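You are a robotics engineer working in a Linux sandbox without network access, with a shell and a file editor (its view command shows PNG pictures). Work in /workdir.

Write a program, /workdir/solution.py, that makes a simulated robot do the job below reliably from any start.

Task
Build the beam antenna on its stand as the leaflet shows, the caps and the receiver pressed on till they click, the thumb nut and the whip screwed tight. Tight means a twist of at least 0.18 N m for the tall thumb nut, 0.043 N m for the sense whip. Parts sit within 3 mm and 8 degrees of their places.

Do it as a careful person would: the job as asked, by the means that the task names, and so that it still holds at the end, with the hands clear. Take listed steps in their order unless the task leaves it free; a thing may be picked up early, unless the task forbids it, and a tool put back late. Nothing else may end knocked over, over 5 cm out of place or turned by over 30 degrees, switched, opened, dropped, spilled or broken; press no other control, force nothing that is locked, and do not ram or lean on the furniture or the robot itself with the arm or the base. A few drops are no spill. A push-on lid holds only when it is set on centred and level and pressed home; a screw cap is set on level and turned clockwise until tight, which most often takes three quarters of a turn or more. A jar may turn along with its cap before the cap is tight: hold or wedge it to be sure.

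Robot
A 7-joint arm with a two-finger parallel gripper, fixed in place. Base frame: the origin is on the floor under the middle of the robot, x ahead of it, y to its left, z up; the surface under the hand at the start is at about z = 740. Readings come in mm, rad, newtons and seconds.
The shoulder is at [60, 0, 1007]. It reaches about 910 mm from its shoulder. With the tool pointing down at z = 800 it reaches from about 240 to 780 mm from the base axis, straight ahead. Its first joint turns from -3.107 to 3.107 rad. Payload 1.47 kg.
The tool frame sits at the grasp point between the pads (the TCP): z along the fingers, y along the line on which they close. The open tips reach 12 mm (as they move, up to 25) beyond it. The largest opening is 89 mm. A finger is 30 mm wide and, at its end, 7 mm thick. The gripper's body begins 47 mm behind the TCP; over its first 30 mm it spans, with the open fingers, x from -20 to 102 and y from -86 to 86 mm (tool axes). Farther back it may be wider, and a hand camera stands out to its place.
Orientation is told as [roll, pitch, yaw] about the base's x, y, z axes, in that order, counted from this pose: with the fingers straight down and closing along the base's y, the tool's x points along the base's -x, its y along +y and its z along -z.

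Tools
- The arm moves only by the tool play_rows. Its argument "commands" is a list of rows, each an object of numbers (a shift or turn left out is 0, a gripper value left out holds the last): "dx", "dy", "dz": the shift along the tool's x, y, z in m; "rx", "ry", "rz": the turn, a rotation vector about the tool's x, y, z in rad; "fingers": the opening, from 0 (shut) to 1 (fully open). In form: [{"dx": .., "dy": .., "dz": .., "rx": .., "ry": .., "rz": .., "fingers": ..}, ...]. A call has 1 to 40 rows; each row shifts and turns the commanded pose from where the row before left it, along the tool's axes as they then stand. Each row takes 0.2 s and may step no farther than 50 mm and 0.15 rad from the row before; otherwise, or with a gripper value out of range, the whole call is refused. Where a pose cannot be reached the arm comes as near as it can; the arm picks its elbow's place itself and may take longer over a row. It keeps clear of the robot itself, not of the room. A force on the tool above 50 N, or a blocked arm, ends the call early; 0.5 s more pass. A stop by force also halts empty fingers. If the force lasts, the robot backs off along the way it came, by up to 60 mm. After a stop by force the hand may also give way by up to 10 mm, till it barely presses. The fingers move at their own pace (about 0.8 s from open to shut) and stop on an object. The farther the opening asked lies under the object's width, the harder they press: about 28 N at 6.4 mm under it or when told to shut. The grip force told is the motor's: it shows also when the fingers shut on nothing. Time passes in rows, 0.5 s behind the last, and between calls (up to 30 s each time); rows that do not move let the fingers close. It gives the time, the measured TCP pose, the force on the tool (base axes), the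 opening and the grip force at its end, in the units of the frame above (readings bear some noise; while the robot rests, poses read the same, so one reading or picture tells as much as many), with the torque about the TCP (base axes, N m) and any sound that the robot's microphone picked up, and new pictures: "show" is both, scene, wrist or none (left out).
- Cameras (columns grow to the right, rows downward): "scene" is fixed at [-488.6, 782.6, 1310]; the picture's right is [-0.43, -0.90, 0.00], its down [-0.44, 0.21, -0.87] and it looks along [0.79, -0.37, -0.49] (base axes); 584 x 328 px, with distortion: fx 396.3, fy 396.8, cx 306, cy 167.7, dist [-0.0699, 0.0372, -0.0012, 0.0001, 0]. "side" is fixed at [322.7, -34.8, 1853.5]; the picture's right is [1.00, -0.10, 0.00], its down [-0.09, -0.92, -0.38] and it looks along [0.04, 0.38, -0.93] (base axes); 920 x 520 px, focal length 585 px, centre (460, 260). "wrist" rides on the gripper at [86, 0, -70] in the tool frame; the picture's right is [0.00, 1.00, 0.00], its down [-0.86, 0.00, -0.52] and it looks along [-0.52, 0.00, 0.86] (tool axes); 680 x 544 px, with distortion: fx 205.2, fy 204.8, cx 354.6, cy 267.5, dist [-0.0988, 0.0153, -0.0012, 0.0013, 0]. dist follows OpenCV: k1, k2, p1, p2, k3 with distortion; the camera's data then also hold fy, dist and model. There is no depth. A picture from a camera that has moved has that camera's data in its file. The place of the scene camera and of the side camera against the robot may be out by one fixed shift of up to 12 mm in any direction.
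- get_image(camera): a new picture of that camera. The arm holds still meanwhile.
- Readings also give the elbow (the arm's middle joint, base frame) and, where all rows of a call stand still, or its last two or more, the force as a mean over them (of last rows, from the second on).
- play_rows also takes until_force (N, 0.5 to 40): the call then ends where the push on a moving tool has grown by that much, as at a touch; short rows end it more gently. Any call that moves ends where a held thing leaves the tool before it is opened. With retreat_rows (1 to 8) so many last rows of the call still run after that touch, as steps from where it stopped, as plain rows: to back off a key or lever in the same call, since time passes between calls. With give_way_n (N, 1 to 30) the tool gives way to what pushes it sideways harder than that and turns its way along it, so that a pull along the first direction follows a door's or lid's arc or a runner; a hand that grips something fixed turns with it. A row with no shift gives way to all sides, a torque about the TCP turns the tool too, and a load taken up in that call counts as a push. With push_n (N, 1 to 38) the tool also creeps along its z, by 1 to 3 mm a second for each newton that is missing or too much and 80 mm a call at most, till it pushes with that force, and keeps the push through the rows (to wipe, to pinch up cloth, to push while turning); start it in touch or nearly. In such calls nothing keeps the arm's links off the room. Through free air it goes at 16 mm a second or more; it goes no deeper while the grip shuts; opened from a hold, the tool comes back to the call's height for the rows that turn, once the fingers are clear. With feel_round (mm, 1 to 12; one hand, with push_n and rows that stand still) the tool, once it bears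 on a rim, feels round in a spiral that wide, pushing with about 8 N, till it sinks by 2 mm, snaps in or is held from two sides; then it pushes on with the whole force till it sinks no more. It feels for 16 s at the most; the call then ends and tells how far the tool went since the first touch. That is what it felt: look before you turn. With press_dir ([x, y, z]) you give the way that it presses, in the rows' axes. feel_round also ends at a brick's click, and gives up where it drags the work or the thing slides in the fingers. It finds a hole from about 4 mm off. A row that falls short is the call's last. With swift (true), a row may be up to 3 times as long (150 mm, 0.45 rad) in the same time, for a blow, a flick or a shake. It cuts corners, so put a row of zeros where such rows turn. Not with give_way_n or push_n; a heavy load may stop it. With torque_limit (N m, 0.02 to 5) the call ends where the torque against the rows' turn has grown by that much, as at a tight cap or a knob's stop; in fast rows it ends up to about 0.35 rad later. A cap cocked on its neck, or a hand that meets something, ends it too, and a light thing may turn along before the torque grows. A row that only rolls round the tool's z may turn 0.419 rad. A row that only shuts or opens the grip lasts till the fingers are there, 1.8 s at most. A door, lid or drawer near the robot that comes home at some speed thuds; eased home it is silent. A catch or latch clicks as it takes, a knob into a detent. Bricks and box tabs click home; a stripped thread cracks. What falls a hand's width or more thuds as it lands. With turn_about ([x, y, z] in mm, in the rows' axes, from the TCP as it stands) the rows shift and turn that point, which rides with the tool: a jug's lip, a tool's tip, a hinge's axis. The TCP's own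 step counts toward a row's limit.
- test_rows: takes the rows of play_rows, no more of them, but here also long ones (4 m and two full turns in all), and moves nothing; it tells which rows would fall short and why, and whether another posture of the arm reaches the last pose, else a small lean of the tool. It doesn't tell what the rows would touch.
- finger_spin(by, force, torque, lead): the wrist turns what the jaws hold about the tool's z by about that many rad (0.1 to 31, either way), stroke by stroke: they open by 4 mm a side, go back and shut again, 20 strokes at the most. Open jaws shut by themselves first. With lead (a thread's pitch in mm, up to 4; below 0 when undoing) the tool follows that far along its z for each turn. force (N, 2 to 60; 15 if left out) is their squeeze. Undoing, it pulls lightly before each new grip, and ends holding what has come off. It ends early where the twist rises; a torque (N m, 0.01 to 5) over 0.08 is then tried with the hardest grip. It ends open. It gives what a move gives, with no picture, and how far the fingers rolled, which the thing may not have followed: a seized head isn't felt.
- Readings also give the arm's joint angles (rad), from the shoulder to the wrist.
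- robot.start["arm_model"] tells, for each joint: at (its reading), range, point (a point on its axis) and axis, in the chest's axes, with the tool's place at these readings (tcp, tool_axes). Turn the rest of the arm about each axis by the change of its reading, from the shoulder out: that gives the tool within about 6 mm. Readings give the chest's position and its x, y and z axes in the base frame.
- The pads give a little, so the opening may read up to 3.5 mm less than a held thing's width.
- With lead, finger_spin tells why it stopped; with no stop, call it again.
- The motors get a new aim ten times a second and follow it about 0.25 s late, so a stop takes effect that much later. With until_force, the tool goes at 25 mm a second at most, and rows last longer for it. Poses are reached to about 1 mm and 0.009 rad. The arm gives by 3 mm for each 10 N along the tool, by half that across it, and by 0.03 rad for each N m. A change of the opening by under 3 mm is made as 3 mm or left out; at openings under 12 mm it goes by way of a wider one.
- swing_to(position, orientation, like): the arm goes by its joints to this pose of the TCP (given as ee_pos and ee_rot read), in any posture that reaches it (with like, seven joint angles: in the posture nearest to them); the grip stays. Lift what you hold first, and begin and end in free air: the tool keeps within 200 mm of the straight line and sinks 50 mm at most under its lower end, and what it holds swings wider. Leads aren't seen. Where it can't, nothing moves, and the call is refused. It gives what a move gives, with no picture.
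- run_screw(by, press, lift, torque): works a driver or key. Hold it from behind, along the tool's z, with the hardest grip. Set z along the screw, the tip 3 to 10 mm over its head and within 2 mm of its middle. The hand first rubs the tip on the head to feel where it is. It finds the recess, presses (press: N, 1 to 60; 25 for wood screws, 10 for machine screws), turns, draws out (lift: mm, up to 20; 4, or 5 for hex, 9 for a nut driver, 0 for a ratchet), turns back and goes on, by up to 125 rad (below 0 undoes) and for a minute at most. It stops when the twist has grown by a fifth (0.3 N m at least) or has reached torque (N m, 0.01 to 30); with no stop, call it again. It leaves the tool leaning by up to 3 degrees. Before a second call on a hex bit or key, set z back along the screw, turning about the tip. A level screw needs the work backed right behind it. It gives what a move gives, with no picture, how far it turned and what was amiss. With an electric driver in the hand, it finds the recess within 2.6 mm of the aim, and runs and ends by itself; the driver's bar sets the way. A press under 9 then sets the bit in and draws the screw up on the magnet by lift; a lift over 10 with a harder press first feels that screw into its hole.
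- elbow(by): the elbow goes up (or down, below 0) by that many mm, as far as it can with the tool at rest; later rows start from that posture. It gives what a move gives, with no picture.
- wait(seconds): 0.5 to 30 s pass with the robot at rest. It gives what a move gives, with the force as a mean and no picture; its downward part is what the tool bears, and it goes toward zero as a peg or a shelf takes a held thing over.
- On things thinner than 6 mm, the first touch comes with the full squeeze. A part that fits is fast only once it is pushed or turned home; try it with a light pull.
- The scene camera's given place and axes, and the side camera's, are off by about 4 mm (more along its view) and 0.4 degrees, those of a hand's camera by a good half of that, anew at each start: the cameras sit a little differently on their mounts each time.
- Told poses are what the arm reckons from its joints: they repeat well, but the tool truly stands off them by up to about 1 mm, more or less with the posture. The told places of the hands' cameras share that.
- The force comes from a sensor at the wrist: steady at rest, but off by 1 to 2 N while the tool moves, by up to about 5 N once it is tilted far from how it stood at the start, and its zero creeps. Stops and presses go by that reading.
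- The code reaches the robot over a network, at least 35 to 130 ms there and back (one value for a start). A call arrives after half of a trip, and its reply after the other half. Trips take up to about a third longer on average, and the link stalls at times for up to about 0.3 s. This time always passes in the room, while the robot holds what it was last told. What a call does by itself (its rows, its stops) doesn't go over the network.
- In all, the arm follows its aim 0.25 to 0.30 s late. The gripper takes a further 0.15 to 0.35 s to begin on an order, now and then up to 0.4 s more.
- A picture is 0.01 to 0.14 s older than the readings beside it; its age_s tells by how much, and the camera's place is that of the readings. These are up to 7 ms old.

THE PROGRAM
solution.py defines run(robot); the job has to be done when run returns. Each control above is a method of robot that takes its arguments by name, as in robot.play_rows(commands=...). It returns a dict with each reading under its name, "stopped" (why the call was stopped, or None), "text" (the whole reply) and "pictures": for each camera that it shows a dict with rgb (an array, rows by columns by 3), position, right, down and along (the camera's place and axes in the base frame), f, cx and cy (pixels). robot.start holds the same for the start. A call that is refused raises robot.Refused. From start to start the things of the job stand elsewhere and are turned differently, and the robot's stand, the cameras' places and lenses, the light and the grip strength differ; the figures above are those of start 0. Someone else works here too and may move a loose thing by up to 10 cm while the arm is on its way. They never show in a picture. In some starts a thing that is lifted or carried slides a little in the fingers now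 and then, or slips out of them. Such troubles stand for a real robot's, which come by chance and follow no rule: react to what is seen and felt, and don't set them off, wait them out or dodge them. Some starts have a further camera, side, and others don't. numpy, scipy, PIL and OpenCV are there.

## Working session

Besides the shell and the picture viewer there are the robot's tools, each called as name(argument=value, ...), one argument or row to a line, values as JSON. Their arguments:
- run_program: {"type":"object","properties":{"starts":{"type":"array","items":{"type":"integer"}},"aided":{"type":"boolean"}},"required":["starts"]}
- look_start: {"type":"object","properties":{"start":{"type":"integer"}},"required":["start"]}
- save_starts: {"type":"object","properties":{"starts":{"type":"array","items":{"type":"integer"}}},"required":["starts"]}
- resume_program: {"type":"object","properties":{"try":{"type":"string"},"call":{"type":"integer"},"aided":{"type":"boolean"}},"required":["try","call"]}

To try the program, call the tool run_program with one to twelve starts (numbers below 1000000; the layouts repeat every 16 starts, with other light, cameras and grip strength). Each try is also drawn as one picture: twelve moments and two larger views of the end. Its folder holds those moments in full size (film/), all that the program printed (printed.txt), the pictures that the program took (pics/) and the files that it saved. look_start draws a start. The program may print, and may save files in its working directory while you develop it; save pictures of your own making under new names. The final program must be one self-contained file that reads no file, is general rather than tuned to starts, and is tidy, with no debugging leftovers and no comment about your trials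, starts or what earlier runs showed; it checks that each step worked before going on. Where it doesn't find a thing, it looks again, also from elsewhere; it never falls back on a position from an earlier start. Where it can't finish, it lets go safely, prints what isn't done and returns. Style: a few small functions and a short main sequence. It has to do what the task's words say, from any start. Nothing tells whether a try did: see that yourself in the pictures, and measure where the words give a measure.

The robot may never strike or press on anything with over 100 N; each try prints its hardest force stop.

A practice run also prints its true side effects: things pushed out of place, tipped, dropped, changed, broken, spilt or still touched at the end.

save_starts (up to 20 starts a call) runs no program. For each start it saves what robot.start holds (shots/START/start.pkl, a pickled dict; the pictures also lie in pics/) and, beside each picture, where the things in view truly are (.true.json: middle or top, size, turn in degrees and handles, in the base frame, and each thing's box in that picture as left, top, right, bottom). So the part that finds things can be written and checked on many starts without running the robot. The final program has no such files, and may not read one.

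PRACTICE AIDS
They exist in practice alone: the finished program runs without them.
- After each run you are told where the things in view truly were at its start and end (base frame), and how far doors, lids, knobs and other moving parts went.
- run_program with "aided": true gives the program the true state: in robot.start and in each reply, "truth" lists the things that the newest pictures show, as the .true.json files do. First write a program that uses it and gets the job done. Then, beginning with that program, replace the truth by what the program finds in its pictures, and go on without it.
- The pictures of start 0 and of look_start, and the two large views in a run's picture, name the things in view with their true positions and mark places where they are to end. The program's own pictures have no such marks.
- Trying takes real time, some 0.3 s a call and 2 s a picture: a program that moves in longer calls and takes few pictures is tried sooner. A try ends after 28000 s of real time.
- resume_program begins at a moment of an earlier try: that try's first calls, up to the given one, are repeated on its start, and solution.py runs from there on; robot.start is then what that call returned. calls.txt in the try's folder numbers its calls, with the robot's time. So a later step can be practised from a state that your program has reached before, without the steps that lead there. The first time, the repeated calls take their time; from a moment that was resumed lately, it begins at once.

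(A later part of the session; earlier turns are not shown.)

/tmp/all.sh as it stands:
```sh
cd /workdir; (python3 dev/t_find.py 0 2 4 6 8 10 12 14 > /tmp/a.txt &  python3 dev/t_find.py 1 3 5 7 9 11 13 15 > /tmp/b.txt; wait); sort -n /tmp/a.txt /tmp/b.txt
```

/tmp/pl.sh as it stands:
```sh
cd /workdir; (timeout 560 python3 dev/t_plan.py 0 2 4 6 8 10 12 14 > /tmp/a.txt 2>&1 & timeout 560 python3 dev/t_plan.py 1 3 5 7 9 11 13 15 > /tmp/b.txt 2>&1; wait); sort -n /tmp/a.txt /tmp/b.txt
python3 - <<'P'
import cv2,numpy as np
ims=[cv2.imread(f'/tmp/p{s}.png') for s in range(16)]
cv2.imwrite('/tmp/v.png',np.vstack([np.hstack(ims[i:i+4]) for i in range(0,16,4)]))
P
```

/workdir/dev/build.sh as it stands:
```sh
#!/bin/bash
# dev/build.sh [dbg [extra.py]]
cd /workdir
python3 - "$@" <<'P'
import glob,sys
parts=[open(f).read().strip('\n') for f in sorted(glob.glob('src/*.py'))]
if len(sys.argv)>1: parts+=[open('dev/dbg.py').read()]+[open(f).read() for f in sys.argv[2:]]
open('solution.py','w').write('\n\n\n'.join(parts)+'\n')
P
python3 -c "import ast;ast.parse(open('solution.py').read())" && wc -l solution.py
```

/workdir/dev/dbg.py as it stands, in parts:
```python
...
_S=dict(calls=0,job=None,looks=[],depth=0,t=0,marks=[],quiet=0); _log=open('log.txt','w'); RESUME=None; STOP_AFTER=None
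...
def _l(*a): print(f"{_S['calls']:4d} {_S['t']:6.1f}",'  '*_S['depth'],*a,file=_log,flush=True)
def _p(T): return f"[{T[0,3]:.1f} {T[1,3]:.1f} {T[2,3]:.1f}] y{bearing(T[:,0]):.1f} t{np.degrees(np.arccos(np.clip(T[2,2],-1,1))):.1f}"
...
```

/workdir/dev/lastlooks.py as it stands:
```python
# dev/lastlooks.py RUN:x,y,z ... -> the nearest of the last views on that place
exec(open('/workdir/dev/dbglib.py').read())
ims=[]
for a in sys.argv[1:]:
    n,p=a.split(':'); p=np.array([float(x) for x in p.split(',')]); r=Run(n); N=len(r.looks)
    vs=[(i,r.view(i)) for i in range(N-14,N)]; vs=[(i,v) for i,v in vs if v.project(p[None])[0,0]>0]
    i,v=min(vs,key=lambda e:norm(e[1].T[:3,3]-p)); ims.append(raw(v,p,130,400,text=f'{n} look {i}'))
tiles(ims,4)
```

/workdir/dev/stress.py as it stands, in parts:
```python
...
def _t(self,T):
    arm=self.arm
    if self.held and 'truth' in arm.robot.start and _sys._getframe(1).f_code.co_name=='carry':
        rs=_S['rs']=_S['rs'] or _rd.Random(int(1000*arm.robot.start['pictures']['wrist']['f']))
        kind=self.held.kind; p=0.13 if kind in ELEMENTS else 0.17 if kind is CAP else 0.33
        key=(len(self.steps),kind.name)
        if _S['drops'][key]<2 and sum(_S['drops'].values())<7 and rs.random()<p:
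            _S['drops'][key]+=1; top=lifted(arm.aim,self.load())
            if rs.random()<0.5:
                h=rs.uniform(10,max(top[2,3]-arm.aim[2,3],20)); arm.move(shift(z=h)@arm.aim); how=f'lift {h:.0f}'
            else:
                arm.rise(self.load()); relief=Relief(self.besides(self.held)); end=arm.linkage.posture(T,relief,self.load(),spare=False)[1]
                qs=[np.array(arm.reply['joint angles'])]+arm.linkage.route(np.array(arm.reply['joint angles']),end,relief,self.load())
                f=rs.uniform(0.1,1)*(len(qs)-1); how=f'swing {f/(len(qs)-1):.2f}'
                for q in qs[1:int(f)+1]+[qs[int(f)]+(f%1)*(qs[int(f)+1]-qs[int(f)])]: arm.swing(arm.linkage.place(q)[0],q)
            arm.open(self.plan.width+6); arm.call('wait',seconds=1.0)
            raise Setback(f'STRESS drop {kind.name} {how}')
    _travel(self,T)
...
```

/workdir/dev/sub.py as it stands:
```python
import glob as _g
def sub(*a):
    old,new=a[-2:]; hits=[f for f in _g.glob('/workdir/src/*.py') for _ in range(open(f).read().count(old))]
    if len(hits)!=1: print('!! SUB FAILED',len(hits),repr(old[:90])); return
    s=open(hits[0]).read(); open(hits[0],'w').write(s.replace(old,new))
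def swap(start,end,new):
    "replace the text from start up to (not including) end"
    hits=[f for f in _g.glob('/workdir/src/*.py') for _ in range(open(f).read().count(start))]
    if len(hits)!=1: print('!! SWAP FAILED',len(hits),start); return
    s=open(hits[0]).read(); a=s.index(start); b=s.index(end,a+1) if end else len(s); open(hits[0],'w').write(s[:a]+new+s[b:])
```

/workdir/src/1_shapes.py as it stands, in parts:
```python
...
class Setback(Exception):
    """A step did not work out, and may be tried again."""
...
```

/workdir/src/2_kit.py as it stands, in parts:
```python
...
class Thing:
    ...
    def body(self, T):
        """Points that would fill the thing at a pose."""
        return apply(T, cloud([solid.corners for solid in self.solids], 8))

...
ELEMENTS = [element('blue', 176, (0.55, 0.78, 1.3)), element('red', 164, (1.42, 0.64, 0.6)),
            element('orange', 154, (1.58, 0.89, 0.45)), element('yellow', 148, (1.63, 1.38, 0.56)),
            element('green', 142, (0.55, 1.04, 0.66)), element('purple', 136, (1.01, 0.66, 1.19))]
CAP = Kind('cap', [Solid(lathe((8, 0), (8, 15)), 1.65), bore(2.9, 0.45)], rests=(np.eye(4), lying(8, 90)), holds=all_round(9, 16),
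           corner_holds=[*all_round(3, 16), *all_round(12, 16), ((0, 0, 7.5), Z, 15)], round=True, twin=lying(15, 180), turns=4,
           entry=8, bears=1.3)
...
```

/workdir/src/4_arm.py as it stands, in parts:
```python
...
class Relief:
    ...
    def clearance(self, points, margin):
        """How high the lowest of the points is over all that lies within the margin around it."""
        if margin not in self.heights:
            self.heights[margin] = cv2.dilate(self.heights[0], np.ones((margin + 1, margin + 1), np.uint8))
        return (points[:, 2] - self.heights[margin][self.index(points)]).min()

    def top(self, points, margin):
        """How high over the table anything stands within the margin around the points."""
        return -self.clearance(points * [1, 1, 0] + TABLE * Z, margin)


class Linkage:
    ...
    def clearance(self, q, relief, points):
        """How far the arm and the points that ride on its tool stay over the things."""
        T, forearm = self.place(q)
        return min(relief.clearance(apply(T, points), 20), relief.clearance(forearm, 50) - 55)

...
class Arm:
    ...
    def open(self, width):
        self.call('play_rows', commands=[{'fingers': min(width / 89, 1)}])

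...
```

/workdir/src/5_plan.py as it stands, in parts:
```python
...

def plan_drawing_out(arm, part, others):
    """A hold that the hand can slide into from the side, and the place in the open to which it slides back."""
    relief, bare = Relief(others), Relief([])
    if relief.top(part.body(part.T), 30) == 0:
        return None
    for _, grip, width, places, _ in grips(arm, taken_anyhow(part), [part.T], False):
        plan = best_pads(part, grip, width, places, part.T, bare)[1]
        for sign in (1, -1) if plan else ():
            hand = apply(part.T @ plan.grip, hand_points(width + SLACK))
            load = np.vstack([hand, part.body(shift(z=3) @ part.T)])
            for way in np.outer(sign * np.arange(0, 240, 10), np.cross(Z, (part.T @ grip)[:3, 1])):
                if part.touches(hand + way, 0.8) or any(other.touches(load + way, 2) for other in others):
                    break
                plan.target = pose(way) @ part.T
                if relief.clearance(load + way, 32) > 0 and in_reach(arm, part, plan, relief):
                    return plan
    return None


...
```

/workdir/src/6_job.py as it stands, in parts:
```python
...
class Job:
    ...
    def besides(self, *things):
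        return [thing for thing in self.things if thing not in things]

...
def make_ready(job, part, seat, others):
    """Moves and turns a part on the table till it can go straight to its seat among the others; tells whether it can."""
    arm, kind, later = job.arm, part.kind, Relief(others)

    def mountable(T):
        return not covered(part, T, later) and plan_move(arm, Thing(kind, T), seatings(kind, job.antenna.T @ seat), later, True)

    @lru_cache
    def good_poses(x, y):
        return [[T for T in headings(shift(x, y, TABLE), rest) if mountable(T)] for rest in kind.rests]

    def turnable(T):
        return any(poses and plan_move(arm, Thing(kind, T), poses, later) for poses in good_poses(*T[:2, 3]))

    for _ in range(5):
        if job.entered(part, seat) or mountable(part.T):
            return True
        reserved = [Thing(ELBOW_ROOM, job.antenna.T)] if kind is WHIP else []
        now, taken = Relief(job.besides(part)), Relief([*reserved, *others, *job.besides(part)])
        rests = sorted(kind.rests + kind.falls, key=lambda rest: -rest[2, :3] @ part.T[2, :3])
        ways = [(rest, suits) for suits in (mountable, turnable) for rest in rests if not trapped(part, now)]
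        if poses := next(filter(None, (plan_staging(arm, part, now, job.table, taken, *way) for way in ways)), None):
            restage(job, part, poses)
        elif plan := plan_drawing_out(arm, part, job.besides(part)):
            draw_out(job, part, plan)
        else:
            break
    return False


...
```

View /tmp/v.png

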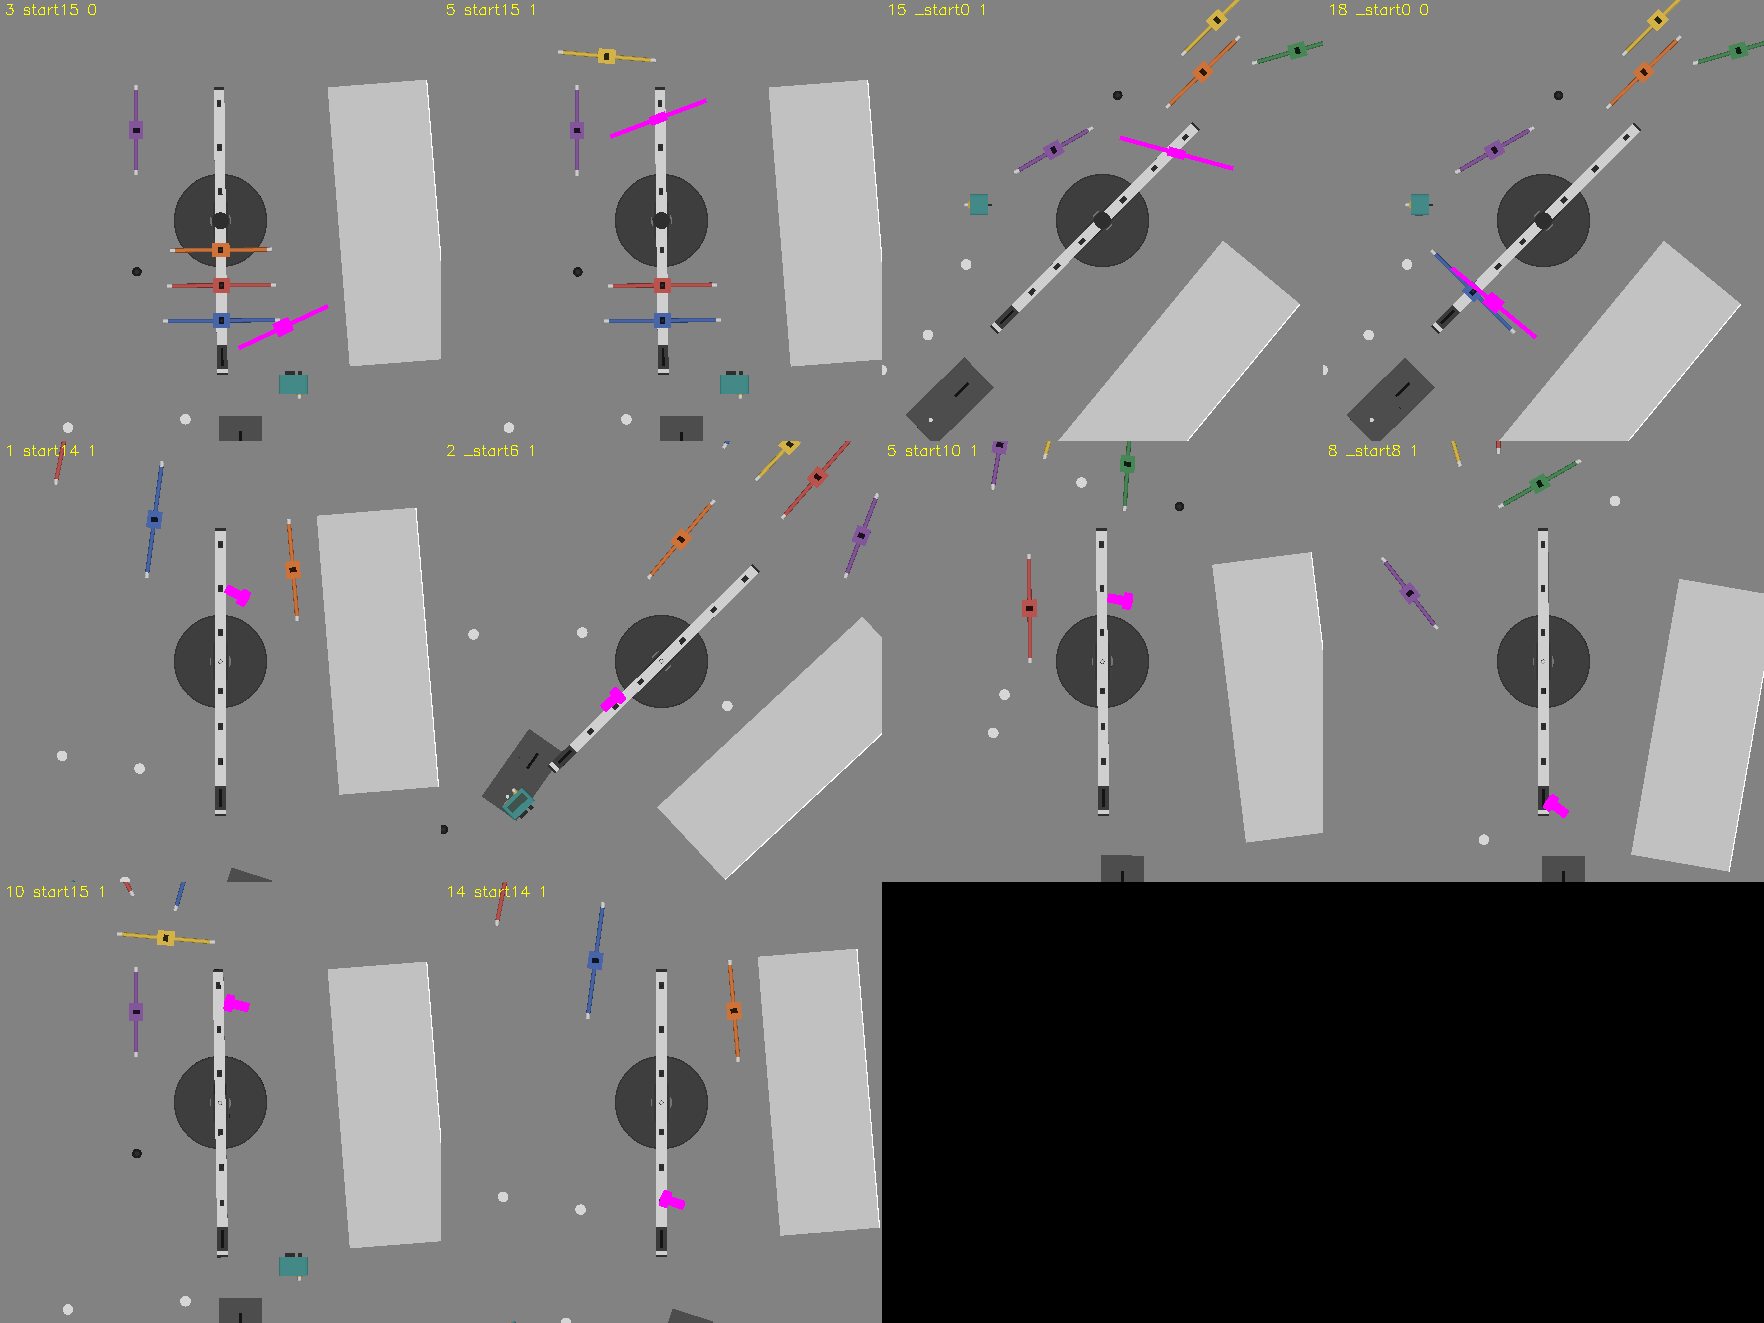

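```bash
cd /workdir; python3 - <<'P'
exec(open('/workdir/dev/sub.py').read())
sub("def plan_drawing_out(arm, part, others):","def plan_drawing_out(arm, part, others, margin):")
sub("if relief.top(part.body(part.T), 30) == 0:","if relief.top(part.body(part.T), 30) == 0:")
sub("if relief.clearance(load + way, 32) > 0 and in_reach","if way.any() and relief.clearance(load + way, margin) > 0 and in_reach")
sub("elif plan := plan_drawing_out(arm, part, job.besides(part)):","elif plan := next(filter(None, (plan_drawing_out(arm, part, job.besides(part), margin) for margin in (32, 6))), None):")
s=open('dev/stress.py').read()
s=s.replace("int(1000*arm.robot.start['pictures']['wrist']['f'])","int(arm.robot.start['pictures']['wrist']['rgb'].sum())")
s=s.replace("p=0.13 if kind in ELEMENTS else 0.17 if kind is CAP else 0.33","p=0.3 if _sys._getframe(2).f_code.co_name=='g' and _sys._getframe(3).f_code.co_name=='insert' else 0.03")
s=s.replace("if rs.random()<0.5:","if rs.random()<0.15:").replace("rs.uniform(0.1,1)","rs.uniform(0.55,0.95)").replace("sum(_S['drops'].values())<7","sum(_S['drops'].values())<5")
s=s.replace("            raise Setback(f'STRESS","            _S['fails']=0; raise Setback(f'STRESS")
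s+='''_lg=let_go
def let_go(job):
    _S['fails']=_S.get('fails',0)+1 if _S.get('left')==len(job.steps) else 1; _S['left']=len(job.steps); _lg(job)
    if _S['fails']>3 and 'truth' in job.arm.robot.start: raise KeyboardInterrupt
'''
open('dev/stress.py','w').write(s)
d=open('dev/dbg.py').read()
d+='''_propped=propped
def propped(kind,views,place,known):
    r=_propped(kind,views,place,known); _l('propped',kind.name,*[_p(t.T) for t in r]); return r
'''
open('dev/dbg.py','w').write(d)
P
(timeout 500 python3 dev/t_drop.py nut near 16 1 1 > /tmp/c.txt 2>&1 & timeout 500 python3 dev/t_drop.py element near 30 2 > /tmp/d.txt 2>&1; wait); grep -v ^ok /tmp/c.txt /tmp/d.txt
```

```text
/tmp/c.txt:FAIL start14 1 rest 1 [109.   9.] r537 h119 8s
/tmp/c.txt:FAIL _start6 1 rest 1 [-111.  -11.] r582 h3 8s
/tmp/c.txt:FAIL start10 1 rest 1 [95. 10.] r591 h100 31s
/tmp/c.txt:FAIL _start8 1 rest 1 [-229.   34.] r669 h-53 5s
/tmp/c.txt:FAIL start14 1 rest 1 [-155.   33.] r589 h-70 2s
/tmp/c.txt:nut near 11 of 16
/tmp/d.txt:FAIL start15 4 rest 1 [146.  -0.] r581 h171 40s
/tmp/d.txt:FAIL _start0 3 rest 0 [-140.   34.] r670 h175 15s
/tmp/d.txt:element near 28 of 30
```

```bash
cd /workdir; bash /tmp/pl.sh 2>&1 | awk '{n=gsub(/\*/,"*"); print $1,$2,n,$NF}' | tr '\n' ';'; grep -c -i -E "fail|error|setback|no way|Trace" /tmp/a.txt /tmp/b.txt
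```

```text
0 23+8s 9 sq[2];1 14+7s 7 sq[2];2 12+8s 7 sq[3];3 16+8s 8 sq[3];4 12+6s 7 sq[2];5 13+6s 8 sq[2];6 20+9s 7 sq[2];7 15+9s 8 sq[2];8 13+6s 8 sq[3];9 16+8s 7 sq[3];10 34+7s 10 sq[2];11 10+7s 7 sq[2];12 11+6s 6 sq[3];13 15+7s 7 sq[2];14 12+6s 7 sq[2];15 12+9s 8 sq[3];/tmp/a.txt:0
/tmp/b.txt:0
```

```bash
cd /workdir; timeout 570 bash /tmp/all.sh 2>&1 | cut -c1-200
```

```text
 0 sta:62/7 boo:75/0 hol:56/13 lea:73/4 blu:X/24 red:78/0 ora:78/7 yel:79/7 gre:77/7 pur:75/6 rec:61/6 cap:59/15(n6,l0) thu:67/11 whi:78/32 31s
 1 sta:50/0 boo:65/0 hol:56/12 lea:66/7 blu:74/0 red:67/0 ora:67/0 yel:72/7 gre:74/7 pur:66/6 rec:51/7 cap:62/15(n6,l0) thu:46/0!7 whi:83/21 33s
 2 sta:60/5 boo:52/0 hol:62/0 lea:76/16 blu:79/0 red:76/0 ora:72/0 yel:70/0 gre:77/6 pur:73/7 rec:57/6 cap:75/17(n6,l0) thu:61/7 whi:81/30 29s
 3 sta:55/0 boo:70/0 hol:60/0 lea:74/1 blu:76/0 red:75/0 ora:68/0 yel:72/4 gre:73/6 pur:73/5 rec:50/6 cap:68/0(n6,l0) thu:71/17 whi:85/41 27s
 4 sta:48/5 boo:71/0 hol:69/17 lea:58/12 blu:67/0 red:69/0 ora:68/6 yel:67/7 gre:71/7 pur:58/0 rec:59/4 cap:73/16(n6,l0) thu:48/5!5 whi:70/27 32s
 5 sta:53/3 boo:81/0 hol:55/15 lea:64/27 blu:81/0 red:79/0 ora:70/5 yel:77/8 gre:80/6 pur:79/6 rec:55/6 cap:78/17(n6,l0) thu:77/0 whi:76/20 28s
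 6 sta:59/3 boo:79/0 hol:59/8 lea:82/5 blu:73/0 red:81/0 ora:74/0 yel:82/8 gre:78/9 pur:82/8 rec:53/7 cap:69/14(n6,l0) thu:78/20 whi:81/37 32s
 7 sta:59/1 boo:80/0 hol:67/8 lea:70/19 blu:83/0 red:82/0 ora:78/6 yel:71/5 gre:81/9 pur:79/6 rec:59/7!4 cap:72/3(n6,l0) thu:79/18 whi:84/18 32s
 8 sta:47/8 boo:80/0 hol:66/17 lea:77/26 blu:78/0 red:81/0 ora:72/7 yel:78/0 gre:79/7 pur:75/8 rec:67/0 cap:80/13(n5,l0) thu:76/8 whi:81/26 32s
 9 sta:62/0 boo:77/0 hol:57/0 lea:78/14 blu:81/0 red:82/0 ora:78/4 yel:78/6 gre:78/8 pur:82/6 rec:62/5 cap:84/0(n6,l0) thu:66/13 whi:86/30 27s
10 sta:52/6 boo:83/0 hol:47/5 lea:68/4 blu:82/0 red:77/0 ora:75/0 yel:79/7 gre:83/7 pur:78/7 rec:73/5 cap:71/4(n6,l0) thu:78/0 whi:83/0 29s
11 sta:57/4 boo:82/0 hol:61/16 lea:71/9 blu:79/0 red:73/0 ora:76/8 yel:78/8 gre:75/0 pur:77/7 rec:61/6 cap:82/18(n6,l0) thu:83/0 whi:88/3 34s
12 sta:45/0 boo:80/0 hol:55/0 lea:72/16 blu:80/0 red:77/0 ora:71/7 yel:74/0 gre:77/7 pur:81/8 rec:67/5 cap:79/11(n6,l0) thu:73/0 whi:90/11 30s
13 sta:52/4 boo:54/0 hol:65/16 lea:59/26 blu:69/0 red:70/0 ora:59/5 yel:71/0 gre:69/9 pur:71/7 rec:53/6 cap:70/14(n6,l0) thu:55/22 whi:79/22 35s
14 sta:49/4 boo:78/0 hol:37/13 lea:67/4 blu:69/0 red:69/0 ora:65/0 yel:70/0 gre:66/7 pur:70/5 rec:45/7 cap:58/16(n6,l0) thu:64/0 whi:79/0 36s
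15 sta:58/3 boo:72/0 hol:58/0 lea:82/15 blu:81/0 red:79/0 ora:73/8 yel:76/7 gre:69/7 pur:77/7 rec:65/4 cap:82/14(n6,l0) thu:59/13 whi:79/29 28s
```

```bash
cd /workdir; dev/build.sh dbg dev/stress.py
```

```text
1564 solution.py
```

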